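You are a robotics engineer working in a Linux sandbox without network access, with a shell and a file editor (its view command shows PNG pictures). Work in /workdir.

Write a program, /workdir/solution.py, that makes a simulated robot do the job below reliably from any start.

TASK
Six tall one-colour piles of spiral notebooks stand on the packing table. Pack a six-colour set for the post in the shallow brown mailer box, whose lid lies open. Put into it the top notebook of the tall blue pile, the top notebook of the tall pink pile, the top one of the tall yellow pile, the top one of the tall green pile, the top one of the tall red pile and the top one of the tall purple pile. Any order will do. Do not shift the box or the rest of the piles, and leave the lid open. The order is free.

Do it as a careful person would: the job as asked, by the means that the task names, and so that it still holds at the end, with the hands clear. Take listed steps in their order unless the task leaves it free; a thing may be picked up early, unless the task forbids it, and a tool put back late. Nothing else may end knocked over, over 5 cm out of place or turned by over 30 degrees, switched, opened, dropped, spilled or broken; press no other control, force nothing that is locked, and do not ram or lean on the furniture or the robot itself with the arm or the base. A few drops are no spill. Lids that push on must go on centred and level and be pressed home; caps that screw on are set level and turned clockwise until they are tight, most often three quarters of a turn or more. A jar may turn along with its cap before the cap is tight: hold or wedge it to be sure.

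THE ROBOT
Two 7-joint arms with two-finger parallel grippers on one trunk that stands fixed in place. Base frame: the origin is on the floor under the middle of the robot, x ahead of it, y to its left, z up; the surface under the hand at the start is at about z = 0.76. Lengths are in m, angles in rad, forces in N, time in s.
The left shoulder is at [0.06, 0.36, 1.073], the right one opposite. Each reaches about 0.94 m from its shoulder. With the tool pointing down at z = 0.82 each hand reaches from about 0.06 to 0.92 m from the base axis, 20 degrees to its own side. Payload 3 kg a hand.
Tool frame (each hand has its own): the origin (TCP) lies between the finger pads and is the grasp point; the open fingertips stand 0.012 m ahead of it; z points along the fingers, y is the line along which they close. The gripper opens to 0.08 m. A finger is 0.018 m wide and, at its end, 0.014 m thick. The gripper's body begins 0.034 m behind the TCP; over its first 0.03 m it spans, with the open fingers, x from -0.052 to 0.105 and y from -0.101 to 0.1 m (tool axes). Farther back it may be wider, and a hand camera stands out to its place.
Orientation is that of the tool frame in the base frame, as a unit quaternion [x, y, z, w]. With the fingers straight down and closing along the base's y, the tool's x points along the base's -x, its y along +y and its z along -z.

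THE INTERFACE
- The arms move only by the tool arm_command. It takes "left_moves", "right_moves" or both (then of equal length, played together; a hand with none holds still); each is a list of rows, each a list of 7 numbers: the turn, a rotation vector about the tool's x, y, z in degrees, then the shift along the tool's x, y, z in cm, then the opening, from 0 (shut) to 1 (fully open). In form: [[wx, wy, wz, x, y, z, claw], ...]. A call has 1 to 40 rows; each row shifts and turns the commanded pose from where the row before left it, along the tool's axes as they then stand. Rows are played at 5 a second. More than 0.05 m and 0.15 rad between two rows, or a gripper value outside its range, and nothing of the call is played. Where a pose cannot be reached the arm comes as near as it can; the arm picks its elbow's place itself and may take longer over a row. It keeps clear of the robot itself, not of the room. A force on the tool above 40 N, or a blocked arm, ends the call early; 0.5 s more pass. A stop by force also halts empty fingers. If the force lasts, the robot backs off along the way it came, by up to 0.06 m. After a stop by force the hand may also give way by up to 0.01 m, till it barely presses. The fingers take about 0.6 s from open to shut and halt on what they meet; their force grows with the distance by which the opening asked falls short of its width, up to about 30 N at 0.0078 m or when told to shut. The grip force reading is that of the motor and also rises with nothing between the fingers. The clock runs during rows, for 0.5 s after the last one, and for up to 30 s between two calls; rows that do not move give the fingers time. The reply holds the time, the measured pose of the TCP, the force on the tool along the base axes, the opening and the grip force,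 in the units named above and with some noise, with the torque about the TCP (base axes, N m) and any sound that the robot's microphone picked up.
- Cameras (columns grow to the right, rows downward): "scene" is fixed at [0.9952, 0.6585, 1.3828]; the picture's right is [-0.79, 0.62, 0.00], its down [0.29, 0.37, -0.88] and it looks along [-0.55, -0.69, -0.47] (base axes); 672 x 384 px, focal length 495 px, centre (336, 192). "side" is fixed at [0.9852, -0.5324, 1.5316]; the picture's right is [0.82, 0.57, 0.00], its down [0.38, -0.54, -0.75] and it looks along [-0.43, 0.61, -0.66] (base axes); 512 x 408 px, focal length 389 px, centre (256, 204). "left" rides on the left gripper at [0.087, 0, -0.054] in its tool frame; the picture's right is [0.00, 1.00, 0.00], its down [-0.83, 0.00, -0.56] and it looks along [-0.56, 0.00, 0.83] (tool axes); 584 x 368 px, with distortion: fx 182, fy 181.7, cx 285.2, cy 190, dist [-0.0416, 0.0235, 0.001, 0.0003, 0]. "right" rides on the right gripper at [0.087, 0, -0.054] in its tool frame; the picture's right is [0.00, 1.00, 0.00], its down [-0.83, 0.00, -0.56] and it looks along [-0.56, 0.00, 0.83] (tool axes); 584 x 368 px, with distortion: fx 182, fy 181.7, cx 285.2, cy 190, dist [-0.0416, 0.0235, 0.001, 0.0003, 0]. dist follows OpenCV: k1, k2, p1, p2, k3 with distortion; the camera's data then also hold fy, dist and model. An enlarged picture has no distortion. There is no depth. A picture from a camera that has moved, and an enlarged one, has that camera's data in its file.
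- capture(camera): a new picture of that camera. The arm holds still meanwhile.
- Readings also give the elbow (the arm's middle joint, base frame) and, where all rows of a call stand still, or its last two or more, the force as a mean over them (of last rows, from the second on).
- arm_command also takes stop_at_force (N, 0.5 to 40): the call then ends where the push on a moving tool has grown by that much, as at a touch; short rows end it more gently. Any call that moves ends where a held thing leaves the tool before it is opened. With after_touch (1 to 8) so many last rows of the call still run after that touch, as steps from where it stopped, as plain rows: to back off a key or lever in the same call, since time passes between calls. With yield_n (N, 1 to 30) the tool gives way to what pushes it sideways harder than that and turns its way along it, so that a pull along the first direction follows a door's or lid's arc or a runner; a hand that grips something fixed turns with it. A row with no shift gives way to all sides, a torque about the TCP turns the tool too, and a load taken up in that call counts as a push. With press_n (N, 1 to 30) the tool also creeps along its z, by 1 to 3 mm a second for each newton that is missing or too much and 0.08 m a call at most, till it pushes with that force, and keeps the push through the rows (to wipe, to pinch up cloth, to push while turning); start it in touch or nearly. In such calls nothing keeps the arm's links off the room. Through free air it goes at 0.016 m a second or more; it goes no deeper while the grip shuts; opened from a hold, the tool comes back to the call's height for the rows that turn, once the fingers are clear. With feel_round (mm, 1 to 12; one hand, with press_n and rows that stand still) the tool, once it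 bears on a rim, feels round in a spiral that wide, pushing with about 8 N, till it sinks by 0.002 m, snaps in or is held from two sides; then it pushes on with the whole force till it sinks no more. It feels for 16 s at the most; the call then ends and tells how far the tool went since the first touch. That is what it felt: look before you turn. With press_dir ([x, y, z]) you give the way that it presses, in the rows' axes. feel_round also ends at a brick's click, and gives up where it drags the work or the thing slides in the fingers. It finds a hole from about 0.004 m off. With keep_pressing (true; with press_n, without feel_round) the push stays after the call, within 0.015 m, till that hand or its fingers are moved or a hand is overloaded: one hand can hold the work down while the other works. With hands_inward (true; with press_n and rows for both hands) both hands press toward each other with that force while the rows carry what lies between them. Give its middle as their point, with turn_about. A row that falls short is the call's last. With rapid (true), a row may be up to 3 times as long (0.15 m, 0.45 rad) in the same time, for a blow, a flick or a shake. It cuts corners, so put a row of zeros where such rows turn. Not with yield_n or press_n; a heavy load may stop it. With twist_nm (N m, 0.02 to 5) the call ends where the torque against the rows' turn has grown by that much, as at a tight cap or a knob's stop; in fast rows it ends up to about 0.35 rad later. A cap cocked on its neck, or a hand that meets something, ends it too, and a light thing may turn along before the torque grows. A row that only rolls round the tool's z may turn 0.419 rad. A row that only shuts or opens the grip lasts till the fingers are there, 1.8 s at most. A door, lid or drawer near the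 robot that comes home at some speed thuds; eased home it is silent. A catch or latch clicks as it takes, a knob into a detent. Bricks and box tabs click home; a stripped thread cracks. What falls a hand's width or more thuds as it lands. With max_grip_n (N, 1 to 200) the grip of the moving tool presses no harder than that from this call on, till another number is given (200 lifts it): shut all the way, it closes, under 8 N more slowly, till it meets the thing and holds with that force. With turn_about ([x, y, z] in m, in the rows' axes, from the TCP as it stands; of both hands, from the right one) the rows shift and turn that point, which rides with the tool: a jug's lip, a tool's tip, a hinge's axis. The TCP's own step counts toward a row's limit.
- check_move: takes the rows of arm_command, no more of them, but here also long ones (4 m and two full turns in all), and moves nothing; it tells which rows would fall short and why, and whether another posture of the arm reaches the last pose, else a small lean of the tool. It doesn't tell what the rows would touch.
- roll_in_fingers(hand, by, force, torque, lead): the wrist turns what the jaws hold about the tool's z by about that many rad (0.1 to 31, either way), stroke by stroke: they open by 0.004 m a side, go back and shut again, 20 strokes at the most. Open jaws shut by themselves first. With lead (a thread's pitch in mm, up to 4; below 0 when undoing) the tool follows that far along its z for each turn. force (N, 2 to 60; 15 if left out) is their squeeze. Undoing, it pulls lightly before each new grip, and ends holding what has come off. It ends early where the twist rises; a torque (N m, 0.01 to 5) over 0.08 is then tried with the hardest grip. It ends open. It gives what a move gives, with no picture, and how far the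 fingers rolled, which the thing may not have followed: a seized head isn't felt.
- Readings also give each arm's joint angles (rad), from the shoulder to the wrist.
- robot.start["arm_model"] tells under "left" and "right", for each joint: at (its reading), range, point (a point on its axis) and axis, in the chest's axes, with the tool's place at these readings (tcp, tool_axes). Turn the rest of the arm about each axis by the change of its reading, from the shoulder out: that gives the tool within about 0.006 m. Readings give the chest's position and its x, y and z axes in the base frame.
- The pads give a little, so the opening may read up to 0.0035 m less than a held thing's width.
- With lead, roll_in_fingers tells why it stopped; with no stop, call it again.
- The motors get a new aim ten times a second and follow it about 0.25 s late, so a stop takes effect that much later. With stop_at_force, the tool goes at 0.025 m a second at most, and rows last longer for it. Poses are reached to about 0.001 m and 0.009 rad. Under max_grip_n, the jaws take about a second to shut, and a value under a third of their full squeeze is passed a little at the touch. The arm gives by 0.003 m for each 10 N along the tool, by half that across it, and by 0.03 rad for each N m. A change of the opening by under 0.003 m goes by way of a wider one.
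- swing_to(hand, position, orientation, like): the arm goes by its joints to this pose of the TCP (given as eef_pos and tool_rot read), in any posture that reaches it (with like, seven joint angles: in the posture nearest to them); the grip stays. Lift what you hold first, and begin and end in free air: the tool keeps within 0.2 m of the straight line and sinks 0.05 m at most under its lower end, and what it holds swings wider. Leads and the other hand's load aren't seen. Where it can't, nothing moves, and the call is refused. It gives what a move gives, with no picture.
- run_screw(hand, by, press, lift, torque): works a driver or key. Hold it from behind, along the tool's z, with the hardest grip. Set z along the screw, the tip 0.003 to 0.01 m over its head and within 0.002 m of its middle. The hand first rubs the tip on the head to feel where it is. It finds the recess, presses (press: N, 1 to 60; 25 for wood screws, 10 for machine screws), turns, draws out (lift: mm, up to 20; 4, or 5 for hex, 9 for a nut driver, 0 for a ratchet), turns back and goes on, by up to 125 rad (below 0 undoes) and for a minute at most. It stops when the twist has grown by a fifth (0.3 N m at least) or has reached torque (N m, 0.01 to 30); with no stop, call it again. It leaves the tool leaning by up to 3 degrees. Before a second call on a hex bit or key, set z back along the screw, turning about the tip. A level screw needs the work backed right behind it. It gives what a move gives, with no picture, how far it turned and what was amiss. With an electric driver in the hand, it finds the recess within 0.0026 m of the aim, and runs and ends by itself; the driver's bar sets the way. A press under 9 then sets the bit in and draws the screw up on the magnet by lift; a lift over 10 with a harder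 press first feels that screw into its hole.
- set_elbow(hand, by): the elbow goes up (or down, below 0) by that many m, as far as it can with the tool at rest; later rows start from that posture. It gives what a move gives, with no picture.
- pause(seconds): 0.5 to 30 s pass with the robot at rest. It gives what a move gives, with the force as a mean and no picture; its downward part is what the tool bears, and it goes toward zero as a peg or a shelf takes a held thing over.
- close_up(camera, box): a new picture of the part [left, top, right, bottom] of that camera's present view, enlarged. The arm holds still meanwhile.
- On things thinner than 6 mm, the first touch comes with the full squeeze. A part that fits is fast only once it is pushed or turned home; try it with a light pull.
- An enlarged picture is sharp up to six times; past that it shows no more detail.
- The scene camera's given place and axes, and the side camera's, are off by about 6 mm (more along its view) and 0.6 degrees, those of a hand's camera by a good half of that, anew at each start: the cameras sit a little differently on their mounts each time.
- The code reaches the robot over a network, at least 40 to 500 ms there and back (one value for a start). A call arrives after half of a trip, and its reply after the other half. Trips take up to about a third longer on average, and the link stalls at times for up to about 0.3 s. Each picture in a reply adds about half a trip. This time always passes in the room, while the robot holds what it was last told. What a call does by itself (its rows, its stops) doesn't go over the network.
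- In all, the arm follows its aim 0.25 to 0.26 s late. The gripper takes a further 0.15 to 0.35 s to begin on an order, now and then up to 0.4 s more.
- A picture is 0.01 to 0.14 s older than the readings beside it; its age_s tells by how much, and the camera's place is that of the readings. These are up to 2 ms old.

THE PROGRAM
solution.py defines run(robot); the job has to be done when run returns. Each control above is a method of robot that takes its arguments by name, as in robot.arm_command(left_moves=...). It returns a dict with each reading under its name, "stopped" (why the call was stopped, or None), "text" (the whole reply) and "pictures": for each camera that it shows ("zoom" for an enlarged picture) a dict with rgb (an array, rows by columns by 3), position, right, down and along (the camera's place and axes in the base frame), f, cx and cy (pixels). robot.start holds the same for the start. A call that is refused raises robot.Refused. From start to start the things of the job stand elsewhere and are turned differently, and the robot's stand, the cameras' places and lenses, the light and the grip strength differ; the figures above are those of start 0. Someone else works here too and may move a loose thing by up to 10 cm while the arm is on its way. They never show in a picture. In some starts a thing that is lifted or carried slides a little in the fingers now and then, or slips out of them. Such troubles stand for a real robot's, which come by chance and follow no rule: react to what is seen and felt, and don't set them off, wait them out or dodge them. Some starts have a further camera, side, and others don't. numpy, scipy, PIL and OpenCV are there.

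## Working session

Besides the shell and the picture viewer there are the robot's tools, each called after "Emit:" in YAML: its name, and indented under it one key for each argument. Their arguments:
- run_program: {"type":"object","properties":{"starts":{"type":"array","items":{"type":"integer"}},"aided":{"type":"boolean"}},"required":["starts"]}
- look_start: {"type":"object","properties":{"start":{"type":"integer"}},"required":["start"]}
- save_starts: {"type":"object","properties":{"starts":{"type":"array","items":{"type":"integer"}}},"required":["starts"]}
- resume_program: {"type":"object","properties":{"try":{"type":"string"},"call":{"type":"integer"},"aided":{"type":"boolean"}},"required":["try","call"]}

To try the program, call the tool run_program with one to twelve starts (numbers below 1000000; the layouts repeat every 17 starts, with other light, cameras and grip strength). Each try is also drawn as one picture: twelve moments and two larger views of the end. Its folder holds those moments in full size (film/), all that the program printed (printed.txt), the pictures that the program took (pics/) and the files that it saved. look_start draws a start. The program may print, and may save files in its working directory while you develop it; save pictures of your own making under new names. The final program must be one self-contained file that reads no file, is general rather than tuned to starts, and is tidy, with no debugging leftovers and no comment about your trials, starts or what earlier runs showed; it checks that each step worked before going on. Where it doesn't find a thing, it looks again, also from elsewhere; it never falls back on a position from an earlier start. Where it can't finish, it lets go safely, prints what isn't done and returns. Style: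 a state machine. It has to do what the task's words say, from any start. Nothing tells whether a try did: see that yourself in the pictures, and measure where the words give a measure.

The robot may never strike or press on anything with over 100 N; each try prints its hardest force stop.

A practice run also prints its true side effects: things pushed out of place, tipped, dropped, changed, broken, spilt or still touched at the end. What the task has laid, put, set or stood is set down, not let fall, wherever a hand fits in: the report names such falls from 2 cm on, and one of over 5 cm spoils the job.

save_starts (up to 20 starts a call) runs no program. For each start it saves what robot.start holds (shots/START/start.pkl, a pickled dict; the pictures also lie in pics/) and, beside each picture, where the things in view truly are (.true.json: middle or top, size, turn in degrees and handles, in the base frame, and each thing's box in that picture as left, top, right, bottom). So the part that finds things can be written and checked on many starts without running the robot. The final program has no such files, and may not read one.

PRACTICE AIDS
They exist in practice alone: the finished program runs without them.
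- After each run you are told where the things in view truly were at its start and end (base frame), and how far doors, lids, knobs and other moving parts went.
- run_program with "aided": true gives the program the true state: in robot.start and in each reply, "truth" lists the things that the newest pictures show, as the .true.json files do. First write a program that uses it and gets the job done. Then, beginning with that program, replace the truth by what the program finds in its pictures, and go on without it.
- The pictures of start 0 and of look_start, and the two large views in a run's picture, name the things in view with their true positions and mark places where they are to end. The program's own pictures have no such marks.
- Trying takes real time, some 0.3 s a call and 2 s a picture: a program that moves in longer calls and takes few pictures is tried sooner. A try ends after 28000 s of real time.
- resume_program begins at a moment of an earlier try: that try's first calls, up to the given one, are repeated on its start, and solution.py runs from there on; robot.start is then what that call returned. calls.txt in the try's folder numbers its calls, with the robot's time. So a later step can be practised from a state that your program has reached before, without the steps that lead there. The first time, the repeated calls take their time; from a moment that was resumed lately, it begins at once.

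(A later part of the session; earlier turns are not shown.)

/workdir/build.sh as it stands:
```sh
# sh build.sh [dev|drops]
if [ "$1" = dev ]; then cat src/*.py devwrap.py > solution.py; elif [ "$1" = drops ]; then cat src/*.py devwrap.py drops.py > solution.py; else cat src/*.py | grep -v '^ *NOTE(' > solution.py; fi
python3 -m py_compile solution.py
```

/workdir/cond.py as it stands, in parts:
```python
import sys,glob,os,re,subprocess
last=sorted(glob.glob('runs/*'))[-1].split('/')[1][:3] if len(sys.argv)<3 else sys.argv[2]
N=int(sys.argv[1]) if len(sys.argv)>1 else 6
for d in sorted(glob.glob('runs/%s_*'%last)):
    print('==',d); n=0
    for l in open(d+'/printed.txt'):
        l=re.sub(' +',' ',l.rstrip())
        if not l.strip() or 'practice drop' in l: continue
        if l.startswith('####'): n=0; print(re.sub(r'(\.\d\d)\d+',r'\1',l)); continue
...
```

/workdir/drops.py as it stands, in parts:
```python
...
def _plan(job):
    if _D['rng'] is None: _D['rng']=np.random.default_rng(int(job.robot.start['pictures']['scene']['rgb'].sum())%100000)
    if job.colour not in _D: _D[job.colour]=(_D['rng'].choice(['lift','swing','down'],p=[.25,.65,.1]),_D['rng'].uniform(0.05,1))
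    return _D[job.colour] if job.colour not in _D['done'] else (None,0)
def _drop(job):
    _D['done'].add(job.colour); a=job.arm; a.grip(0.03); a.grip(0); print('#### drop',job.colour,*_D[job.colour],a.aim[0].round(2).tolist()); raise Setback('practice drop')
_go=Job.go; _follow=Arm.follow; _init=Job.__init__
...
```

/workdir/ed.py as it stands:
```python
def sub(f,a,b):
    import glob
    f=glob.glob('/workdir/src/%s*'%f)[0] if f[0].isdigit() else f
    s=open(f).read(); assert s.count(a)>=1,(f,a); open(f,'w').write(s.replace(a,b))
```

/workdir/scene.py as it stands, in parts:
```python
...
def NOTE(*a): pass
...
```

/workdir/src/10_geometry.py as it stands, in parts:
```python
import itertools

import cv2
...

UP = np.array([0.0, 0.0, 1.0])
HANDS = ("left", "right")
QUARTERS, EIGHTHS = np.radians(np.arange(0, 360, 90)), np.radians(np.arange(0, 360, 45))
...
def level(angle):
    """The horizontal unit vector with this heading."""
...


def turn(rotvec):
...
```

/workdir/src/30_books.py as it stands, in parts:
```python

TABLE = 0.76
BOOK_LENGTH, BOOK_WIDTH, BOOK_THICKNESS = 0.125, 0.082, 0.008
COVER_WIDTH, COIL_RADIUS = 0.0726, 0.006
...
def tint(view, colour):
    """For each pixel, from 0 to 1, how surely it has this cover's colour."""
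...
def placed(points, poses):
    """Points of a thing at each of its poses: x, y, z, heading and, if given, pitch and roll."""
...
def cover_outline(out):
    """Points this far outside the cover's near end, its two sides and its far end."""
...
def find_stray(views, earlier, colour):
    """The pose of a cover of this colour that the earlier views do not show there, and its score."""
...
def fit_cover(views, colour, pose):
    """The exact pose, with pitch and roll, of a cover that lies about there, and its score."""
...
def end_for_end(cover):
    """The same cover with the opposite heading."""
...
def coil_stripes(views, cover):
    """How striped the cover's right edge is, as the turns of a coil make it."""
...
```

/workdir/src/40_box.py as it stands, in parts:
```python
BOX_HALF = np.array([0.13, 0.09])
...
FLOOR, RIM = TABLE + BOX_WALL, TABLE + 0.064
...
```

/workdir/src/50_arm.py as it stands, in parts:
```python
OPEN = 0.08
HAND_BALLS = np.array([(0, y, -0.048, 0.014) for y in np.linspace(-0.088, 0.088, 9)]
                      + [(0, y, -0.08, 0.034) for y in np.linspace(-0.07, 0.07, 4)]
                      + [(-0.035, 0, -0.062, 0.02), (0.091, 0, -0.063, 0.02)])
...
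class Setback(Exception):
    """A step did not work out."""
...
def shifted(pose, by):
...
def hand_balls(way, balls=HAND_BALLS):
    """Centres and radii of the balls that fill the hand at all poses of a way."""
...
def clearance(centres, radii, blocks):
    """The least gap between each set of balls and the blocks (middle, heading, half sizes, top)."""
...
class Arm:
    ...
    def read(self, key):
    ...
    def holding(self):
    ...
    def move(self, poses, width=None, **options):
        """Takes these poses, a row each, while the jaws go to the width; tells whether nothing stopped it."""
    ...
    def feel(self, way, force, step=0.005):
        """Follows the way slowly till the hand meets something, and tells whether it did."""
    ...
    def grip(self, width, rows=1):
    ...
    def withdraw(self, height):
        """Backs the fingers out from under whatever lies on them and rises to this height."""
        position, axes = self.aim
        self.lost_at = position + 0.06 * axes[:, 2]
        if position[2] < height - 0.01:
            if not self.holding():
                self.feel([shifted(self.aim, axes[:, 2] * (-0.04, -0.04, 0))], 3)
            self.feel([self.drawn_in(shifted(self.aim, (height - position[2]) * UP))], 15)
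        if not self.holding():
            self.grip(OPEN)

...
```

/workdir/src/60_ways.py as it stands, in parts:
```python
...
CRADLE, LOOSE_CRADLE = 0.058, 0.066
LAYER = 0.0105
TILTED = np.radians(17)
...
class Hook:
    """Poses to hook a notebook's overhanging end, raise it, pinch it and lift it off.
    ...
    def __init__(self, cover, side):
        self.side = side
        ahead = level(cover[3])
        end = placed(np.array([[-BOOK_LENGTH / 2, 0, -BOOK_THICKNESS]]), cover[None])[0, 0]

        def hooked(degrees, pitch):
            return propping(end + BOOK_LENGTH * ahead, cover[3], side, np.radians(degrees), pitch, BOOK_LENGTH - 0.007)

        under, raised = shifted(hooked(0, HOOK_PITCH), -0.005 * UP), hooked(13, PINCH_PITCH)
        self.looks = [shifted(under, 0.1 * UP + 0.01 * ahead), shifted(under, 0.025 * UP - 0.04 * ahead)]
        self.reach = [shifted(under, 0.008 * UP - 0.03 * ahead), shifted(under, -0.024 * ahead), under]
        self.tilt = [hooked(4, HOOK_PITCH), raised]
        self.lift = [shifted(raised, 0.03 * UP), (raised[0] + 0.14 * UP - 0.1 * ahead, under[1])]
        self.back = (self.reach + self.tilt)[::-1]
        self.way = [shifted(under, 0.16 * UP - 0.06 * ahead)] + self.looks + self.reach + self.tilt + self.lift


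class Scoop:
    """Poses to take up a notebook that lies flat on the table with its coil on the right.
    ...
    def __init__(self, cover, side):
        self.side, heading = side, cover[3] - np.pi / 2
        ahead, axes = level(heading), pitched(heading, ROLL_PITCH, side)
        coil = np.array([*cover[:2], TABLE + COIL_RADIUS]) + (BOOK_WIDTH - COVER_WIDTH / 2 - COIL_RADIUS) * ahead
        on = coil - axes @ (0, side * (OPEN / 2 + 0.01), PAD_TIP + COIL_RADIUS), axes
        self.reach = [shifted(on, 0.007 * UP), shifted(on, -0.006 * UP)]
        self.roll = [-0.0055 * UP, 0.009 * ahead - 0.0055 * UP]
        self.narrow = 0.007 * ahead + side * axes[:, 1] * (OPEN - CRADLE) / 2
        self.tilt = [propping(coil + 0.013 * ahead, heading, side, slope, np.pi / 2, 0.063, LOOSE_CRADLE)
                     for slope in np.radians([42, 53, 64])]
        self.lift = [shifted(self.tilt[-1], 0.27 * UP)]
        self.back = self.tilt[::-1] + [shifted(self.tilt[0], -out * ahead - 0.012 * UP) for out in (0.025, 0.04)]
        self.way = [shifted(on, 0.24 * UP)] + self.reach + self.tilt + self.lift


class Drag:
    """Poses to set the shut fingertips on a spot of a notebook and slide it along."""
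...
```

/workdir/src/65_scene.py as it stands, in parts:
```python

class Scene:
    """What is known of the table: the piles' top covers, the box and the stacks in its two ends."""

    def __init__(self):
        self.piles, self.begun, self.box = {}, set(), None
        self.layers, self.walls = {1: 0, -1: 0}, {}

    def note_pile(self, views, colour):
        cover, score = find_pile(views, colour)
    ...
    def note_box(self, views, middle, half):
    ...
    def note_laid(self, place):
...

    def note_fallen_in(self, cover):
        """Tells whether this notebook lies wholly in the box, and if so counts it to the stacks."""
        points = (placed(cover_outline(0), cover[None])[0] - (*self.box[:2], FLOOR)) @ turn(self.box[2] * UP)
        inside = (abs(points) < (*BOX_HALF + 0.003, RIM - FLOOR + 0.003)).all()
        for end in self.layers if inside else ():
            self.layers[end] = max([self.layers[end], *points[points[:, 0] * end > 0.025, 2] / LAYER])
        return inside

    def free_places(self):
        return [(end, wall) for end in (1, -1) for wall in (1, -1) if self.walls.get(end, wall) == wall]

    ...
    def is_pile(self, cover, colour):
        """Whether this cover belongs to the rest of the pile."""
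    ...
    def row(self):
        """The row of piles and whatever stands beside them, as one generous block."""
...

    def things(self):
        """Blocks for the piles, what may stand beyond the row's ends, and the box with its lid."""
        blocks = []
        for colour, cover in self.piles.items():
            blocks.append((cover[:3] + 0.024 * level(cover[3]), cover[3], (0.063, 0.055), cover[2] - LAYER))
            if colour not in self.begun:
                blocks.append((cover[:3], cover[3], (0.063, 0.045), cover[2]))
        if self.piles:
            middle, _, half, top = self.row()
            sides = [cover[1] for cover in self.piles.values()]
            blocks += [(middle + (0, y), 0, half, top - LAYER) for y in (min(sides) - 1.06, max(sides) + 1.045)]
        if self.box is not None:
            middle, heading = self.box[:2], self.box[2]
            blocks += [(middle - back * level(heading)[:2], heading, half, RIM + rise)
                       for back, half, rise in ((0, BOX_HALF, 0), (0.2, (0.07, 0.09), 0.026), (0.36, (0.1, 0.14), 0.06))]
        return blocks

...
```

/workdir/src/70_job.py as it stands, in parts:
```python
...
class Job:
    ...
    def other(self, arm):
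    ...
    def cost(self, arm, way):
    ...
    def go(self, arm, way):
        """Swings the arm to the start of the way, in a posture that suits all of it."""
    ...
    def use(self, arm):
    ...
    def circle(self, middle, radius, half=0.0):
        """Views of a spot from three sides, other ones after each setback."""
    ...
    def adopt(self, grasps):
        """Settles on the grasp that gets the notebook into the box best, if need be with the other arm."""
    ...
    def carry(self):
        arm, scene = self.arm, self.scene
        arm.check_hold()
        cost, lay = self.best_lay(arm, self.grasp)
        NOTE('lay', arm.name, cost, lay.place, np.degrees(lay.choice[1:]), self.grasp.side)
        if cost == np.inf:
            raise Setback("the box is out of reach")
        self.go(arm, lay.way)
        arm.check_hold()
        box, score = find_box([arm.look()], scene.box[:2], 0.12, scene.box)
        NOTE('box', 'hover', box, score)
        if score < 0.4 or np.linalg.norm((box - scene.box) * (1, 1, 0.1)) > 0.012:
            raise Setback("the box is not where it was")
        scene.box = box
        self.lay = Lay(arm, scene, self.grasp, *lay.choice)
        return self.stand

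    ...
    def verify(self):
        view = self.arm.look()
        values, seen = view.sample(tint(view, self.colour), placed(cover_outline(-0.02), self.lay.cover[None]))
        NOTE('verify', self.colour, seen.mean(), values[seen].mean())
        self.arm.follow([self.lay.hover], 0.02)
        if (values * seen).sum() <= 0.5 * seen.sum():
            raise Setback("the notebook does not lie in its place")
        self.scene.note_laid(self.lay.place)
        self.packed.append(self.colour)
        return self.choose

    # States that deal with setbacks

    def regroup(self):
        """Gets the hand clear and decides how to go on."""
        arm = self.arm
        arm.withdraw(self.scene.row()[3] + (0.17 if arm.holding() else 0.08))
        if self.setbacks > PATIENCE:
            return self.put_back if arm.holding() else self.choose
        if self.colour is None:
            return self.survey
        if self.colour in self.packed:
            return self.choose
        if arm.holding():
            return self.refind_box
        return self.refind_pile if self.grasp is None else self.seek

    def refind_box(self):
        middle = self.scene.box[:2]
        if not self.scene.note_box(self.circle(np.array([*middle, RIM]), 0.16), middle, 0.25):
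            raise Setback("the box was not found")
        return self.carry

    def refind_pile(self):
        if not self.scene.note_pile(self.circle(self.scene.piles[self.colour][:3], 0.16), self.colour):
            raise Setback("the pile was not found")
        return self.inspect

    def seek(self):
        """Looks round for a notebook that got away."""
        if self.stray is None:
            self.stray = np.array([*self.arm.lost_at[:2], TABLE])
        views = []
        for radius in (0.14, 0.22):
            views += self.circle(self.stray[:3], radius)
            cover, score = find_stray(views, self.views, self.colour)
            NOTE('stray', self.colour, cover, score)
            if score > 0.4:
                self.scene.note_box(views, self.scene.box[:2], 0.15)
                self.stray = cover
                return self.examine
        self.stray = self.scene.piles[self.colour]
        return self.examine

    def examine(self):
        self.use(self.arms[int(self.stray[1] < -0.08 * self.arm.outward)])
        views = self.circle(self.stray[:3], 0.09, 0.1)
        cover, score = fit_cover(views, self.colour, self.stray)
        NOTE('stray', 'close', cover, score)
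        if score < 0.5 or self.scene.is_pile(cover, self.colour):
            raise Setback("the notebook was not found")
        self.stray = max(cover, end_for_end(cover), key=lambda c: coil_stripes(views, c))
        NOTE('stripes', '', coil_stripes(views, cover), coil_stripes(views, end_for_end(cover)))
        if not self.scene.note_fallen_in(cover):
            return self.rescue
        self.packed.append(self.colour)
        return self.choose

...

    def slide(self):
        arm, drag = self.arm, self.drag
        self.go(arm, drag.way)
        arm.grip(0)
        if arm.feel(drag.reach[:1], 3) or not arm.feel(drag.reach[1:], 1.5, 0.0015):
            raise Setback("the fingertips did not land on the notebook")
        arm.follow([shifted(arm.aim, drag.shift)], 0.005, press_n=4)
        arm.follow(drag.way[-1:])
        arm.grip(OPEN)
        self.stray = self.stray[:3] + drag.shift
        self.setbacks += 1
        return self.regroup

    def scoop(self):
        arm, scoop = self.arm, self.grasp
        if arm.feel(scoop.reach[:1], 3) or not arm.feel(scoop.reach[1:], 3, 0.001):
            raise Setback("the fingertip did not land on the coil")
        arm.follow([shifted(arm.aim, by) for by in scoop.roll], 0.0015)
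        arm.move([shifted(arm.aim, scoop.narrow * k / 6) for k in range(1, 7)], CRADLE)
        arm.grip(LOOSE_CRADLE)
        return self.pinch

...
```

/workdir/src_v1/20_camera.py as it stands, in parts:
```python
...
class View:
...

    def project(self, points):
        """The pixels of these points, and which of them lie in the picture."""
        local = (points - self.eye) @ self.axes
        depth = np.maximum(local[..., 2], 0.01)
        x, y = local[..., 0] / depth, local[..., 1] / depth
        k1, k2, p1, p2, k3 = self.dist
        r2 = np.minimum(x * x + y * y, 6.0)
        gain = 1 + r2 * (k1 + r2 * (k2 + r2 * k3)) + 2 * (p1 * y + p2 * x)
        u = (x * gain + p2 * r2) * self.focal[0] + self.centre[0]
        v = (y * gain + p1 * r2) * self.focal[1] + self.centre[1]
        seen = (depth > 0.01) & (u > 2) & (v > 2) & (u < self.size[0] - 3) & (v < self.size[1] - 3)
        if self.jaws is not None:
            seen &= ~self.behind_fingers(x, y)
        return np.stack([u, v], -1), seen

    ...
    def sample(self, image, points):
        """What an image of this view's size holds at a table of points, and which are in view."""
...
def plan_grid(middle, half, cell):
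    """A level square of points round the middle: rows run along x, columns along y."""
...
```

```bash
cd /workdir && python3 - <<'EOF'
from ed import sub
s=open('src/65_scene.py').read()
s=s[:s.index('    def things(self):')]+'''    def pile_blocks(self):
        """The piles, and what may stand beyond the ends of their row."""
        blocks = [under(cover) for cover in self.piles.values()]
        blocks += [(cover, cover[3], (0.063, 0.045), cover[2]) for colour, cover in self.piles.items()
                   if colour not in self.begun]
        if self.piles:
            middle, _, half, top = self.row()
            sides = [cover[1] for cover in self.piles.values()]
            blocks += [(middle + (0, y), 0, half, top - LAYER) for y in (min(sides) - 1.06, max(sides) + 1.045)]
        return blocks

    def box_blocks(self):
        """The box's four walls, its lid in two steps and the lid's flap."""
        if self.box is None:
            return []
        x, y = BOX_HALF
        parts = [((s * x, 0), (0.002, y), 0) for s in (1, -1)] + [((0, s * y), (x, 0.002), 0) for s in (1, -1)]
        parts += [((-0.2, 0), (0.07, y), 0.026), ((-0.33, 0), (0.07, y), 0.05), ((-0.42, 0), (0.04, 0.14), 0.06)]
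        return [(placed(np.array([[*at, 0]]), np.insert(self.box, 2, 0)[None])[0, 0], self.box[2], half, RIM + rise)
                for at, half, rise in parts]

    def blocks(self):
        """All that an arm has to keep off, with the table and the robot's trunk."""
        return self.pile_blocks() + self.box_blocks() + [(0 * UP, 0, (9, 9), TABLE), (0 * UP, 0, (0.03, 0.03), 2)]

    def hand_room(self, way, opening, shifts=0 * UP):
        """The least gap that hand and fingers leave to the things on this way, for each shift of it."""
        fingers = [(0, s * (opening / 2 + 0.008), z, 0.009) for s in (1, -1) for z in (0.003, -0.012, -0.027)]
        centres, radii = hand_balls(way, np.vstack([HAND_BALLS, fingers]))
        return clearance(centres + shifts[..., None, :], radii, self.pile_blocks() + self.box_blocks())

    def tightness(self, way):
        """The cost of bringing the hand this near to the row on a way into the box."""
        near, far = (clearance(*hand_balls(way), blocks) for blocks in (self.pile_blocks(), [self.row()]))
        return 600 * max(0, 0.02 - near) + 60 * max(0, 0.05 - far)

    def drags(self, cover):
        """Ways to slide a stray notebook wholly into the box or to where a hand can take it, best first."""
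        lengths = np.arange(0, 0.24, 0.01)
        shifts = np.array([np.outer(lengths, level(angle)) for angle in np.radians(np.arange(0, 360, 15))])
        middles = cover[:3] + shifts
        outlines = placed(cover_outline(0.003), cover[None, :4]) + shifts[:, :, None]
        if self.depth_in_box(cover[:3]) > 0:
            rest, gain = min(cover[2], RIM - 0.036), np.minimum(self.depth_in_box(outlines).min(2), 0)
        else:
            rest = outlines[..., 2] = TABLE + BOOK_THICKNESS if on_table(cover) else cover[2]
            room = clearance(outlines, 0, self.pile_blocks() + [(self.box, self.box[2], BOX_HALF, RIM)])
            safe = (room > min(room[0, 0], 0.008) - 0.003) & (middles[..., 0] >= min(cover[0], self.box[0] - 0.07))
            if not on_table(cover):
                safe &= clearance(middles[:, :, None] - 0.04 * UP, 0, self.blocks()) < -0.005
            fits = [self.hand_room(grasp.reach + grasp.tilt, OPEN, shifts) for grasp in stray_grasps(cover)]
            gain = np.minimum(np.max(fits, 0), 0.02 if on_table(cover) else 0.005) + np.minimum(room, 0.025)
            gain[~np.minimum.accumulate(safe, 1)] = -1
        gain, found = gain - gain[0, 0] - 0.03 * lengths, []
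        sinking = shifts - np.outer(np.minimum(lengths, cover[2] - rest), UP)
        for heading, lean in itertools.product(EIGHTHS, (0, 0.3, 0.6)):
            room = np.minimum.accumulate(self.hand_room(Drag(cover[:3], 0 * UP, heading, lean).way[1:2], 0, sinking), 1)
            worth = np.where((room > 0.003) & (gain > 0.001), gain + 0.3 * np.minimum(room, 0.02) - 0.002 * lean, -1)
            if worth.max() > -1:
                found.append((-worth.max(), Drag(cover[:3], shifts.reshape(-1, 3)[worth.argmax()], heading, lean)))
        return [drag for _, drag in sorted(found, key=lambda f: f[0])]
'''
s=s.replace('''class Scene:''','''def under(cover):
    """The block of the pile under this top cover, which overhangs it toward the robot."""
    return cover[:3] + 0.024 * level(cover[3]), cover[3], (0.063, 0.055), cover[2] - LAYER


def on_table(cover):
    return placed(cover_outline(0), cover[None])[..., 2].min() < TABLE + 0.025


def stray_grasps(cover):
    if on_table(cover):
        return [Scoop(cover, side) for side in (1, -1)]
    return [Hook(end, side) for end in (cover, end_for_end(cover)) for side in (1, -1)]


class Scene:''')
a=s.index('    def note_fallen_in'); b=s.index('    def free_places')
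s=s[:a]+'''    def in_box_axes(self, points):
        return (points - (*self.box[:2], FLOOR)) @ turn(self.box[2] * UP)

    def depth_in_box(self, points):
        """How far within the box's walls each point lies, as seen from above."""
        return (BOX_HALF - abs(self.in_box_axes(points)[..., :2])).min(-1)

    def note_fallen_in(self, cover):
        points = self.in_box_axes(placed(cover_outline(-0.015), cover[None])[0])
        for end in self.layers:
            self.layers[end] = max([self.layers[end], *points[points[:, 0] * end > 0.01, 2] / LAYER])

    def box_shows(self, views, colour):
        """Whether this colour shows through the box's opening from more than one side."""
        grid = plan_grid(np.array([*self.box[:2], RIM]), 0.16, 0.002)
        inside = self.depth_in_box(grid) > 0.005
        return sum(np.multiply(*view.sample(tint(view, colour), grid))[inside].mean() > 0.02 for view in views) > 1

'''+s[b:]
open('src/65_scene.py','w').write(s)
sub('60',"under, raised = shifted","below, raised = shifted")
s=open('src/60_ways.py').read().replace("shifted(under,","shifted(below,").replace("ahead), under]","ahead), below]").replace("under[1])","below[1])"); open('src/60_ways.py','w').write(s)
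sub('60',"self.narrow = 0.007 *","self.narrow = 0.005 *")
s=open('src/70_job.py').read()
a=s.index('    def refind_box'); b=s.index('    def slide')
s=s[:a]+'''    def refind_box(self):
        middle = self.scene.box[:2]
        found = self.scene.note_box(self.circle(np.array([*middle, RIM]), 0.16), middle, 0.25)
        raise Setback("the box was not where it had been" if found else "the box was not found")

    def refind_pile(self):
        if not self.scene.note_pile(self.circle(self.scene.piles[self.colour][:3], 0.16), self.colour):
            raise Setback("the pile was not found")
        return self.inspect

    def seek(self):
        """Looks round for a notebook that got away; if it shows nowhere, it may be back on its pile."""
        scene, top = self.scene, self.scene.piles[self.colour]
        middle = np.array([*self.arm.lost_at[:2], TABLE]) if self.stray is None else self.stray[:3]
        views = self.circle(middle, 0.14 + 0.04 * (self.setbacks % 3))
        scene.note_box(views, scene.box[:2], 0.15)
        cover, score = find_stray([view.without(under(top)) for view in views], self.views, self.colour)
        NOTE('stray', self.colour, cover, score)
        if score < 0.4 and scene.box_shows(views, self.colour):
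            return self.tick_off
        self.stray = top if score < 0.4 else cover
        return self.examine

    def examine(self):
        scene, guess, self.stray = self.scene, self.stray, None
        if guess[1] * self.arm.outward < -0.08:
            self.use(self.other(self.arm))
        views = self.circle(guess[:3], 0.09, 0.1)
        cover, score = fit_cover(views, self.colour, guess)
        NOTE('stray', 'close', cover, score)
        if score < 0.5 or scene.is_pile(cover, self.colour):
            raise Setback("the notebook was not found")
        self.stray = max(cover, end_for_end(cover), key=lambda c: coil_stripes(views, c))
        return self.rescue

    def rescue(self):
        """Takes the stray notebook where it lies, or first slides it to where that can be done."""
        scene, cover = self.scene, self.stray
        fallen_in = scene.depth_in_box(cover[:3]) > 0 and cover[2] < RIM
        if not fallen_in and np.linalg.norm(cover[4:]) < TILTED:
            grasps = [grasp for grasp in stray_grasps(cover) if scene.hand_room(grasp.reach + grasp.tilt, OPEN) > 0.002]
            NOTE('rescue', 'grasps', len(grasps))
            if grasps:
                self.grasp = self.adopt(grasps)
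                self.go(self.arm, self.grasp.way)
                return self.scoop if on_table(cover) else self.hook
        if not fallen_in or placed(cover_outline(0), cover[None])[..., 2].max() > RIM + 0.003:
            self.drag = next((drag for drag in scene.drags(cover) if self.cost(self.arm, drag.way) < 12), None)
            NOTE('rescue', 'drag', self.drag and self.drag.shift)
            if self.drag:
                return self.slide
        if not fallen_in:
            raise Setback("no hand fits in where the notebook lies")
        scene.note_fallen_in(cover)
        return self.tick_off

'''+s[b:]
open('src/70_job.py','w').write(s)
sub('70','''        self.scene.note_laid(self.lay.place)
        self.packed.append(self.colour)
        return self.choose
''','''        self.scene.note_laid(self.lay.place)
        return self.tick_off

    def tick_off(self):
        self.packed.append(self.colour)
        return self.choose
''')
sub('70','''> 0.012:
            raise Setback("the box is not where it was")
''','''> 0.012:
            return self.refind_box
''')
sub('70','''        if arm.holding():
            return self.refind_box
''','''        if arm.holding():
            return self.carry
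''')
sub('70','''        arm.move([shifted(arm.aim, scoop.narrow * k / 6) for k in range(1, 7)], CRADLE)
''','''        for width in np.linspace(OPEN, CRADLE, 7)[1:]:
            if not arm.move([shifted(arm.aim, scoop.narrow / 6)], width, stop_at_force=12):
                raise Setback("the notebook's edge did not rise")
''')
sub('70',"arm.feel(drag.reach[:1], 3) or not","arm.feel(drag.reach[:1], 3) or not")
sub('50','''        if position[2] < height - 0.01:
            if not self.holding():
''','''        if self.opening < OPEN and self.read("grip_width") > 0.016:
            self.grip(OPEN, 5)
        if position[2] < height - 0.01:
            if not self.holding():
''')
sub('20','''    def project(self''','''    def without(self, block):
        """A copy of this view with a block on the table blacked out."""
        middle, heading, half, top = block
        corners = np.array(list(itertools.product(*[(-h - 0.008, h + 0.008) for h in half], (TABLE, top))))
        pixels = self.project(corners @ turn(heading * UP).T + (*middle[:2], 0))[0]
        view = copy.deepcopy(self)
        cv2.fillConvexPoly(view.rgb, cv2.convexHull(pixels.astype(np.int32)), 0)
        return view

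    def project(self''')
sub('10',"import itertools\n","import copy\nimport itertools\n")
sub('10',"UP = np.array","TABLE = 0.76\nUP = np.array")
sub('30',"TABLE = 0.76\n","")
EOF
cat > t12.py <<'EOF'
exec(open('scene.py').read())
for n,c,col in ((3,[.703,-.183,.767,-41.6,.3,1.2],'blue'),(3,[.704,-.072,.801,-29.2,32.2,1.4],'pink'),(3,[.584,.005,.825,-6.8,-15.1,9.1],'yellow'),(11,[.601,-.295,.768,4.5,0,0],'blue'),(11,[.590,.086,.768,257,0,0],'purple'),(11,[.735,.175,.928,12,0,0],'red'),(11,[.719,.177,.928,0,0,0],'red')):
    job=scene(n); job.scene.begun.add(col); c=np.array(c); c[3:]=np.radians(c[3:]); t=time.time(); D=job.scene.drags(c); arm=job.arms[int(c[1]<0)]
    print(n,col,[round(job.scene.hand_room(g.reach+g.tilt,OPEN),3) for g in stray_grasps(c)],len(D),[(d.shift[:2],d.way[1][1][:,2].round(1)[0],round(job.cost(arm,d.way),1)) for d in D[:2]],'%.1fs'%(time.time()-t))
EOF
python3 t12.py 2>&1 | sed 's/np.float64//g'
```

```text
3 blue [(-0.066), (-0.025)] 5 [(array([-0.08, -0.02]), (0.6), (4.1)), (array([-0.06, -0.02]), (0.6), (4.2))] 0.8s
3 pink [(-0.033), (-0.003)] 3 [(array([-0.01, -0.02]), (0.0), (4.9)), (array([-0.03, -0.04]), (0.6), (4.1))] 0.8s
3 yellow [(-0.027), (-0.027), (-0.015), (-0.015)] 21 [(array([-0.03, -0.01]), (0.0), (2.3)), (array([-0.03, -0.01]), (-0.0), (2.2))] 0.6s
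11 blue [(-0.051), (-0.051)] 0 [] 0.6s
11 purple [(-0.029), (-0.029)] 13 [(array([-0.05,  0.03]), (0.3), (3.3)), (array([-0.05,  0.  ]), (0.6), (3.8))] 0.8s
11 red [(-0.009), (-0.009), (-0.023), (-0.023)] 24 [(array([-0.01,  0.01]), (0.0), (2.4)), (array([-0.01,  0.01]), (0.0), (2.4))] 1.0s
11 red [(0.008), (0.008), (-0.023), (-0.023)] 0 [] 0.8s
```

```bash
cd /workdir && python3 - <<'EOF'
from ed import sub
sub('65',"0.02 if on_table(cover) else 0.005","0.02 if on_table(cover) else 0.009")
sub('70',"grasp.tilt, OPEN) > 0.002]","grasp.tilt, OPEN) > 0.004]")
sub('drops.py',"a.grip(0.03); a.grip(0)","a.grip(0.06); a.grip(0)")
sub('drops.py',"p=[.25,.65,.1]","p=[.2,.7,.1]")
EOF
sh build.sh drops
```

```text
(no output)
```

Emit:
run_program:
  starts: [1,10,15]
  aided: true

```text
start 1: the program ran to its end; ended at 1933 s after 948 calls; force stops 0; side effects: mailer was pushed out of place; green notebook was dropped, not set down; pink notebook was dropped, not set down; purple notebook was dropped, not set down; blue notebook was dropped, not set down; red notebook was dropped, not set down; picture: runs/029_start1/film.png
truly, at the start (base frame, m): spiral notebook middle [0.9, 0.252, 0.94], turned 90.0 degrees; mailer box middle [0.543, 0.193, 0.792], turned 57.0 degrees; spiral notebook middle [0.869, 0.122, 0.924], turned 90.0 degrees; spiral notebook middle [0.864, 0.012, 0.916], turned 90.0 degrees; spiral notebook middle [0.865, -0.325, 0.906], turned 90.0 degrees; spiral notebook middle [0.87, -0.222, 0.906], turned 90.0 degrees; spiral notebook middle [0.865, -0.108, 0.896], turned 90.0 degrees; near ear of the mailer box flap middle [0.407, -0.214, 0.877], turned to 0.0 degrees (shut 95.0, open 0.0); notebook cover middle [0.9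, 0.257, 0.944], turned to -0.0 degrees (shut 0.0, open 185.0); notebook cover middle [0.865, -0.32, 0.91], turned to -0.0 degrees (shut 0.0, open 185.0); notebook cover middle [0.869, 0.126, 0.928], turned to -0.0 degrees (shut 0.0, open 185.0); binding coil middle [0.839, 0.408, 0.886], turned -176.0 degrees; binding coil middle [0.854, 0.409, 0.886], turned -176.0 degrees; notebook cover middle [0.87, -0.217, 0.91], turned to -0.0 degrees (shut 0.0, open 185.0); notebook cover middle [0.922, 0.259, 0.935], turned to -0.0 degrees (shut 0.0, open 185.0); notebook cover middle [0.92, 0.252, 0.926], turned to -0.0 degrees (shut 0.0, open 185.0)
truly, at the end (base frame, m): spiral notebook middle [0.512, 0.268, 0.769], turned -124.0 degrees; mailer box middle [0.492, 0.199, 0.792], turned 55.0 degrees; spiral notebook middle [0.855, 0.119, 0.924], turned 92.0 degrees; spiral notebook middle [0.8, -0.059, 0.801], turned 19.0 degrees; spiral notebook middle [0.792, -0.165, 0.819], turned 121.0 degrees; spiral notebook middle [0.441, 0.159, 0.769], turned -125.0 degrees; spiral notebook middle [0.431, 0.152, 0.779], turned -125.0 degrees
truly, parts that move: near ear of the mailer box flap turns from 95 (shut) to 0 (open) degrees: 0 at the start, -0.8 to 0 on the way, -0.8 at the end; notebook cover turns from 0 (shut) to 185 (open) degrees: -0 at the start, -0 to -0 on the way, -0 at the end; notebook cover turns from 0 (shut) to 185 (open) degrees: -0 at the start, -0 to -0 on the way, -0 at the end; notebook cover turns from 0 (shut) to 185 (open) degrees: -0 at the start, -0 to -0 on the way, -0 at the end; notebook cover turns from 0 (shut) to 185 (open) degrees: -0 at the start, -0 to -0 on the way, -0 at the end; notebook cover turns from 0 (shut) to 185 (open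) degrees: -0 at the start, -0 to -0 on the way, -0 at the end; notebook cover turns from 0 (shut) to 185 (open) degrees: -0 at the start, -0 to -0 on the way, -0 at the end; notebook cover turns from 0 (shut) to 185 (open) degrees: -0 at the start, -0 to -0 on the way, -0 at the end

start 10: the program ran to its end; ended at 2124 s after 989 calls; force stops 0; side effects: pink notebook was dropped, not set down; blue notebook was dropped, not set down; yellow notebook was dropped, not set down; spiral notebook was let fall 7 cm into its place; spiral notebook was let fall 23 cm into its place; spiral notebook was let fall 11 cm into its place; picture: runs/029_start10/film.png
truly, at the start (base frame, m): spiral notebook middle [0.75, 0.352, 0.94], turned 90.0 degrees; mailer box middle [0.333, -0.061, 0.792], turned -91.0 degrees; spiral notebook middle [0.719, 0.222, 0.924], turned 90.0 degrees; spiral notebook middle [0.714, 0.112, 0.916], turned 90.0 degrees; spiral notebook middle [0.715, -0.225, 0.906], turned 90.0 degrees; spiral notebook middle [0.72, -0.122, 0.906], turned 90.0 degrees; spiral notebook middle [0.715, -0.008, 0.896], turned 90.0 degrees; notebook cover middle [0.715, -0.22, 0.91], turned to -0.0 degrees (shut 0.0, open 185.0); notebook cover middle [0.719, 0.226, 0.928], turned to -0.0 degrees (shut 0.0, open 185.0); notebook cover middle [0.741, -0.227, 0.9], turned to -0.0 degrees (shut 0.0, open 185.0); notebook cover middle [0.72, -0.117, 0.91], turned to -0.0 degrees (shut 0.0, open 185.0); notebook cover middle [0.744, 0.224, 0.917], turned to -0.0 degrees (shut 0.0, open 185.0); spiral notebook middle [0.742, -0.231, 0.895], turned 100.0 degrees; notebook cover middle [0.75, 0.357, 0.944], turned to -0.0 degrees (shut 0.0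, open 185.0); spiral notebook middle [0.743, 0.219, 0.913], turned 86.0 degrees; notebook cover middle [0.741, -0.218, 0.891], turned to -0.0 degrees (shut 0.0, open 185.0)
truly, at the end (base frame, m): spiral notebook middle [0.281, -0.109, 0.769], turned -99.0 degrees; mailer box middle [0.31, -0.062, 0.792], turned -99.0 degrees; spiral notebook middle [0.654, 0.221, 0.819], turned 90.0 degrees; spiral notebook middle [0.279, -0.119, 0.779], turned -99.0 degrees; spiral notebook middle [0.297, -0.002, 0.769], turned 83.0 degrees; spiral notebook middle [0.655, -0.12, 0.82], turned 94.0 degrees; spiral notebook middle [0.562, -0.07, 0.765], turned -104.0 degrees
truly, parts that move: notebook cover turns from 0 (shut) to 185 (open) degrees: -0 at the start, -0 to -0 on the way, -0 at the end; notebook cover turns from 0 (shut) to 185 (open) degrees: -0 at the start, -0 to -0 on the way, -0 at the end; notebook cover turns from 0 (shut) to 185 (open) degrees: -0 at the start, -0 to -0 on the way, -0 at the end; notebook cover turns from 0 (shut) to 185 (open) degrees: -0 at the start, -0 to -0 on the way, -0 at the end; notebook cover turns from 0 (shut) to 185 (open) degrees: -0 at the start, -0 to -0 on the way, -0 at the end; notebook cover turns from 0 (shut) to 185 (open) degrees: -0 at the start, -0 to -0 on the way, -0 at the end; notebook cover turns from 0 (shut) to 185 (open) degrees: -0 at the start, -0 to -0 on the way, -0 at the end; notebook cover turns from 0 (shut) to 185 (open) degrees: -0 at the start, -0 to -0 on the way, -0 at the end

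start 15: the program ran to its end; ended at 1657 s after 917 calls; force stops 0; side effects: green notebook was dropped, not set down; purple notebook was dropped, not set down; red notebook was dropped, not set down; pink notebook was dropped, not set down; yellow notebook was dropped, not set down; blue notebook was dropped, not set down; picture: runs/029_start15/film.png
truly, at the start (base frame, m): spiral notebook middle [0.8, 0.302, 0.94], turned 90.0 degrees; mailer box middle [0.399, -0.322, 0.792], turned 55.0 degrees; spiral notebook middle [0.769, 0.172, 0.924], turned 90.0 degrees; spiral notebook middle [0.764, 0.062, 0.916], turned 90.0 degrees; spiral notebook middle [0.765, -0.275, 0.906], turned 90.0 degrees; spiral notebook middle [0.77, -0.172, 0.906], turned 90.0 degrees; spiral notebook middle [0.765, -0.058, 0.896], turned 90.0 degrees; notebook cover middle [0.765, -0.27, 0.91], turned to -0.0 degrees (shut 0.0, open 185.0); notebook cover middle [0.769, 0.177, 0.928], turned to -0.0 degrees (shut 0.0, open 185.0); notebook cover middle [0.764, 0.067, 0.919], turned to -0.0 degrees (shut 0.0, open 185.0); notebook cover middle [0.791, -0.277, 0.9], turned to -0.0 degrees (shut 0.0, open 185.0); spiral notebook middle [0.792, -0.281, 0.895], turned 100.0 degrees; notebook cover middle [0.794, 0.174, 0.917], turned to -0.0 degrees (shut 0.0, open 185.0); notebook cover middle [0.77, -0.167, 0.91], turned to -0.0 degrees (shut 0.0, open 185.0); notebook cover middle [0.791, -0.267, 0.891], turned to -0.0 degrees (shut 0.0, open 185.0); spiral notebook middle [0.793, 0.169, 0.913], turned 86.0 degrees
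truly, at the end (base frame, m): spiral notebook middle [0.72, 0.281, 0.818], turned 87.0 degrees; mailer box middle [0.405, -0.319, 0.792], turned 56.0 degrees; spiral notebook middle [0.438, -0.303, 0.769], turned 56.0 degrees; spiral notebook middle [0.665, 0.014, 0.765], turned 105.0 degrees; spiral notebook middle [0.671, -0.381, 0.765], turned -112.0 degrees; spiral notebook middle [0.439, -0.295, 0.779], turned 56.0 degrees; spiral notebook middle [0.451, -0.283, 0.788], turned 57.0 degrees; near ear of the mailer box flap middle [0.263, -0.725, 0.875], turned to -0.8 degrees (shut 95.0, open 0.0); mailer box flap middle [0.176, -0.659, 0.875], turned to -2.0 degrees (shut 100.0, open 0.0)
truly, parts that move: notebook cover turns from 0 (shut) to 185 (open) degrees: -0 at the start, -0 to -0 on the way, -0 at the end; notebook cover turns from 0 (shut) to 185 (open) degrees: -0 at the start, -0 to -0 on the way, -0 at the end; notebook cover turns from 0 (shut) to 185 (open) degrees: -0 at the start, -0 to -0 on the way, -0 at the end; notebook cover turns from 0 (shut) to 185 (open) degrees: -0 at the start, -0 to -0 on the way, -0 at the end; notebook cover turns from 0 (shut) to 185 (open) degrees: -0 at the start, -0 to -0 on the way, -0 at the end; notebook cover turns from 0 (shut) to 185 (open) degrees: -0 at the start, -0 to -0 on the way, -0 at the end; notebook cover turns from 0 (shut) to 185 (open) degrees: -0 at the start, -0 to -0 on the way, -0 at the end; notebook cover turns from 0 (shut) to 185 (open) degrees: -0 at the start, -0 to -0 on the way, -0 at the end
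```

```bash
cd /workdir && python3 cond.py 6
```

```text
== runs/029_start1
#### drop blue swing 0.41 [0.73, -0.17, 1.1]
# 196 stray close [ 894. -332. 898.] ang [10. 0.9 -0.6] score 0.62 true ([0.892, -0.333, 0.896], 100.0, 2)
examine: the notebook was not found
# 229 stray close [1272. -28. 775.] ang [ 74.4 12.9 -14.5] score 0.52 true ([0.884, -0.096, 0.888], -89.0, 2)
# 229 rescue drag None
rescue: no hand fits in where the notebook lies
# 259 stray close [1277. -29. 773.] ang [ 70.1 17.2 -17. ] score 0.44 true ([0.884, -0.096, 0.888], -89.0, 2)
#### drop pink swing 0.50 [0.7, -0.07, 1.09]
# 519 stray close [768. -48. 769.] ang [12. -0.7 -1. ] score 0.65 true ([0.768, -0.051, 0.765], 102.0, 179)
# 519 rescue grasps 0
# 519 rescue drag [-0.061, 0.035, 0.0]
# 581 stray close [715. -18. 773.] ang [12.2 0.6 1.6] score 0.76 true ([0.716, -0.019, 0.765], 101.0, 179)
# 581 rescue grasps 1
# 675 verify pink 1.0 0.7289999723434448
#### drop yellow swing 0.69 [0.58, 0.08, 0.91]
# 753 stray close [558. 19. 770.] ang [79.5 -0.6 -1.2] score 0.78 true ([0.562, 0.02, 0.765], 170.0, 1)
# 753 rescue grasps 0
# 753 rescue drag [0.05, 0.0, 0.0]
# 816 stray close [605. 20. 770.] ang [79. -1.5 -2.5] score 0.77 true ([0.61, 0.02, 0.765], 169.0, 1)
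# 816 rescue grasps 2
# 909 verify yellow 1.0 0.6370000243186951
#### drop purple swing 0.72 [0.61, 0.26, 1.2]
# 986 stray close [710. 234. 769.] ang [-1.5 0.8 1.5] score 0.79 true ([0.709, 0.238, 0.765], -91.0, 1)
# 986 rescue grasps 0
# 986 rescue drag [0.008, -0.029, 0.0]
#1047 stray close [718. 206. 770.] ang [-1.4 0.9 2.1] score 0.82 true ([0.718, 0.21, 0.765], -91.0, 1)
#1047 rescue grasps 0
#1047 rescue drag [-0.018, -0.068, 0.0]
#1215 verify purple 1.0 0.9340000152587891
#### drop red lift 0.31 [0.82, 0.13, 1.04]
#1280 stray close [530. 693. 964.] ang [83.6 0.8 20.7] score 0.09 true ([0.512, 0.268, 0.769], -124.0, 1)
examine: the notebook was not found
#1315 stray close [576. 731. 834.] ang [ 69.2 -31.9 0.8] score 0.49 true ([0.512, 0.268, 0.769], -124.0, 1)
examine: the notebook was not found
#1347 stray close [508. 763. 821.] ang [ 66.1 -18. 8. ] score 0.52 true ([0.512, 0.268, 0.769], -124.0, 1)
#1347 rescue drag None
#### drop green swing 0.15 [0.72, 0.04, 1.1]
#1675 stray close [887. 17. 910.] ang [ 1.5 0.4 -1.4] score 0.70 true ([0.887, 0.015, 0.905], 91.0, 2)
examine: the notebook was not found
#1707 stray close [888. 17. 909.] ang [ 1.5 0.2 -2.1] score 0.68 true ([0.887, 0.015, 0.905], 91.0, 2)
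examine: the notebook was not found
#1741 stray close [887. 17. 910.] ang [ 1.5 1.4 -1.4] score 0.70 true ([0.884, 0.031, 0.896], -90.0, 2)
examine: the notebook was not found
Not in the box: blue, green, red
== runs/029_start10
#### drop purple swing 0.22 [0.61, 0.23, 1.09]
# 206 stray close [556. 165. 770.] ang [53.2 -0.1 2.9] score 0.71 true ([0.553, 0.168, 0.765], -37.0, 179)
# 206 rescue grasps 0
# 206 rescue drag [-0.0, -0.22, 0.0]
# 274 stray close [558. -19. 771.] ang [59.3 0.3 -1.3] score 0.74 true ([0.556, -0.018, 0.765], -31.0, 179)
# 274 rescue grasps 2
# 371 verify purple 1.0 0.42500001192092896
verify: the notebook does not lie in its place
#### drop green swing 0.33 [0.55, 0.01, 1.01]
#1009 stray close [549. 83. 769.] ang [-45.6 1.6 -1.4] score 0.81 true ([0.547, 0.081, 0.765], 44.0, 1)
#1009 rescue grasps 2
#1109 verify green 1.0 0.8830000162124634
#### drop blue swing 0.83 [0.43, -0.11, 0.88]
#1203 stray close [ 458. -135. 769.] ang [105.2 -0.8 -1.5] score 0.58 true ([0.46, -0.134, 0.765], -165.0, 179)
#1203 rescue grasps 0
#1203 rescue drag [0.021, -0.021, 0.0]
#1268 stray close [ 470. -151. 769.] ang [104.5 -0.3 0.5] score 0.60 true ([0.477, -0.148, 0.765], -165.0, 179)
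#1268 rescue grasps 2
scoop: the notebook's edge did not rise
#1449 verify blue 1.0 0.3959999978542328
#### drop pink lift 0.97 [0.59, -0.12, 1.1]
#1546 stray close [ 874. -347. 789.] ang [ 53.5 -17.5 5.8] score 0.52 true ([0.742, -0.233, 0.896], 101.0, 2)
#1546 rescue drag None
rescue: no hand fits in where the notebook lies
#1578 stray close [ 857. -361. 812.] ang [ 66.4 -52.7 -18.4] score 0.51 true ([0.742, -0.233, 0.896], 101.0, 2)
#1578 rescue drag None
rescue: no hand fits in where the notebook lies
#### drop yellow swing 0.61 [0.47, 0.01, 0.98]
#1870 stray close [862. 521. 908.] ang [87.7 27.1 40.5] score -0.26 true ([0.774, 0.366, 0.931], -96.0, 2)
examine: the notebook was not found
#1904 stray close [943. 787. 792.] ang [ 90. -30.3 2.6] score 0.55 true ([0.654, 0.221, 0.819], 90.0, 66)
#1904 rescue drag None
rescue: no hand fits in where the notebook lies
#1933 stray close [868. 792. 755.] ang [96.5 5.9 -0.4] score 0.63 true ([0.654, 0.221, 0.819], 90.0, 66)
Not in the box: pink, yellow, red
== runs/029_start15
#### drop purple swing 0.07 [0.68, 0.27, 1.13]
# 185 stray close [826. 314. 934.] ang [-5.7 0.5 -0.1] score 0.76 true ([0.824, 0.316, 0.931], -96.0, 2)
examine: the notebook was not found
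# 214 stray close [825. 314. 933.] ang [-5.9 -1.2 0.4] score 0.73 true ([0.824, 0.316, 0.931], -96.0, 2)
examine: the notebook was not found
# 246 stray close [826. 314. 934.] ang [-5.7 0.4 -0.4] score 0.75 true ([0.824, 0.316, 0.931], -96.0, 2)
examine: the notebook was not found
#### drop red swing 0.75 [0.55, -0.12, 1.11]
# 482 stray close [ 515. -111. 773.] ang [-22.2 -2.6 -1.8] score 0.75 true ([0.515, -0.112, 0.765], 67.0, 1)
# 482 rescue grasps 0
# 482 rescue drag [0.035, 0.02, 0.0]
# 540 stray close [547. -92. 771.] ang [-22.5 -2.1 0. ] score 0.76 true ([0.548, -0.093, 0.765], 67.0, 1)
# 540 rescue grasps 2
# 625 verify red 1.0 0.9399999976158142
#### drop green swing 0.15 [0.62, 0.02, 1.11]
# 692 stray close [790. 67. 908.] ang [ 1.3 1.2 -2. ] score 0.74 true ([0.788, 0.064, 0.905], 92.0, 1)
examine: the notebook was not found
# 720 stray close [692. 8. 810.] ang [-139.2 73.9 59. ] score 0.14 true ([0.69, 0.004, 0.816], 90.0, 120)
examine: the notebook was not found
# 747 stray close [790. 67. 907.] ang [ 1.4 0.8 -2.2] score 0.71 true ([0.788, 0.064, 0.905], 92.0, 1)
examine: the notebook was not found
#### drop blue swing 0.78 [0.54, -0.31, 1.07]
# 986 stray close [ 649. -376. 765.] ang [-20. 1.4 -1. ] score 0.69 true ([0.65, -0.37, 0.765], -110.0, 1)
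# 986 rescue grasps 0
# 986 rescue drag None
rescue: no hand fits in where the notebook lies
#1017 stray close [ 649. -376. 766.] ang [-20.1 0.6 -1.4] score 0.71 true ([0.65, -0.37, 0.765], -110.0, 1)
#1017 rescue grasps 0
#### drop pink swing 0.68 [0.51, -0.3, 1.31]
#1286 stray close [ 599. -420. 777.] ang [13.6 -2.7 0.9] score 0.79 true ([0.601, -0.424, 0.771], 104.0, 4)
#1286 rescue grasps 0
#1286 rescue drag [-0.052, -0.03, 0.0]
#1346 stray close [ 554. -449. 775.] ang [13.9 -0.2 4. ] score 0.78 true ([0.556, -0.452, 0.77], 104.0, 5)
#1346 rescue grasps 1
#1434 verify pink 1.0 0.8980000019073486
#### drop yellow lift 0.85 [0.65, -0.06, 1.08]
#1491 stray close [654. -48. 775.] ang [29.5 -1. 6.8] score 0.54 true ([0.653, -0.049, 0.774], 120.0, 171)
#1491 rescue grasps 0
#1491 rescue drag [-0.04, 0.0, 0.0]
#1542 stray close [615. -47. 784.] ang [31.1 -0. 7.9] score 0.62 true ([0.617, -0.05, 0.775], 121.0, 170)
#1542 rescue grasps 1
stand: the notebook met something on its way into the box
#1650 verify yellow 1.0 0.7799999713897705
Not in the box: blue, green, purple
```

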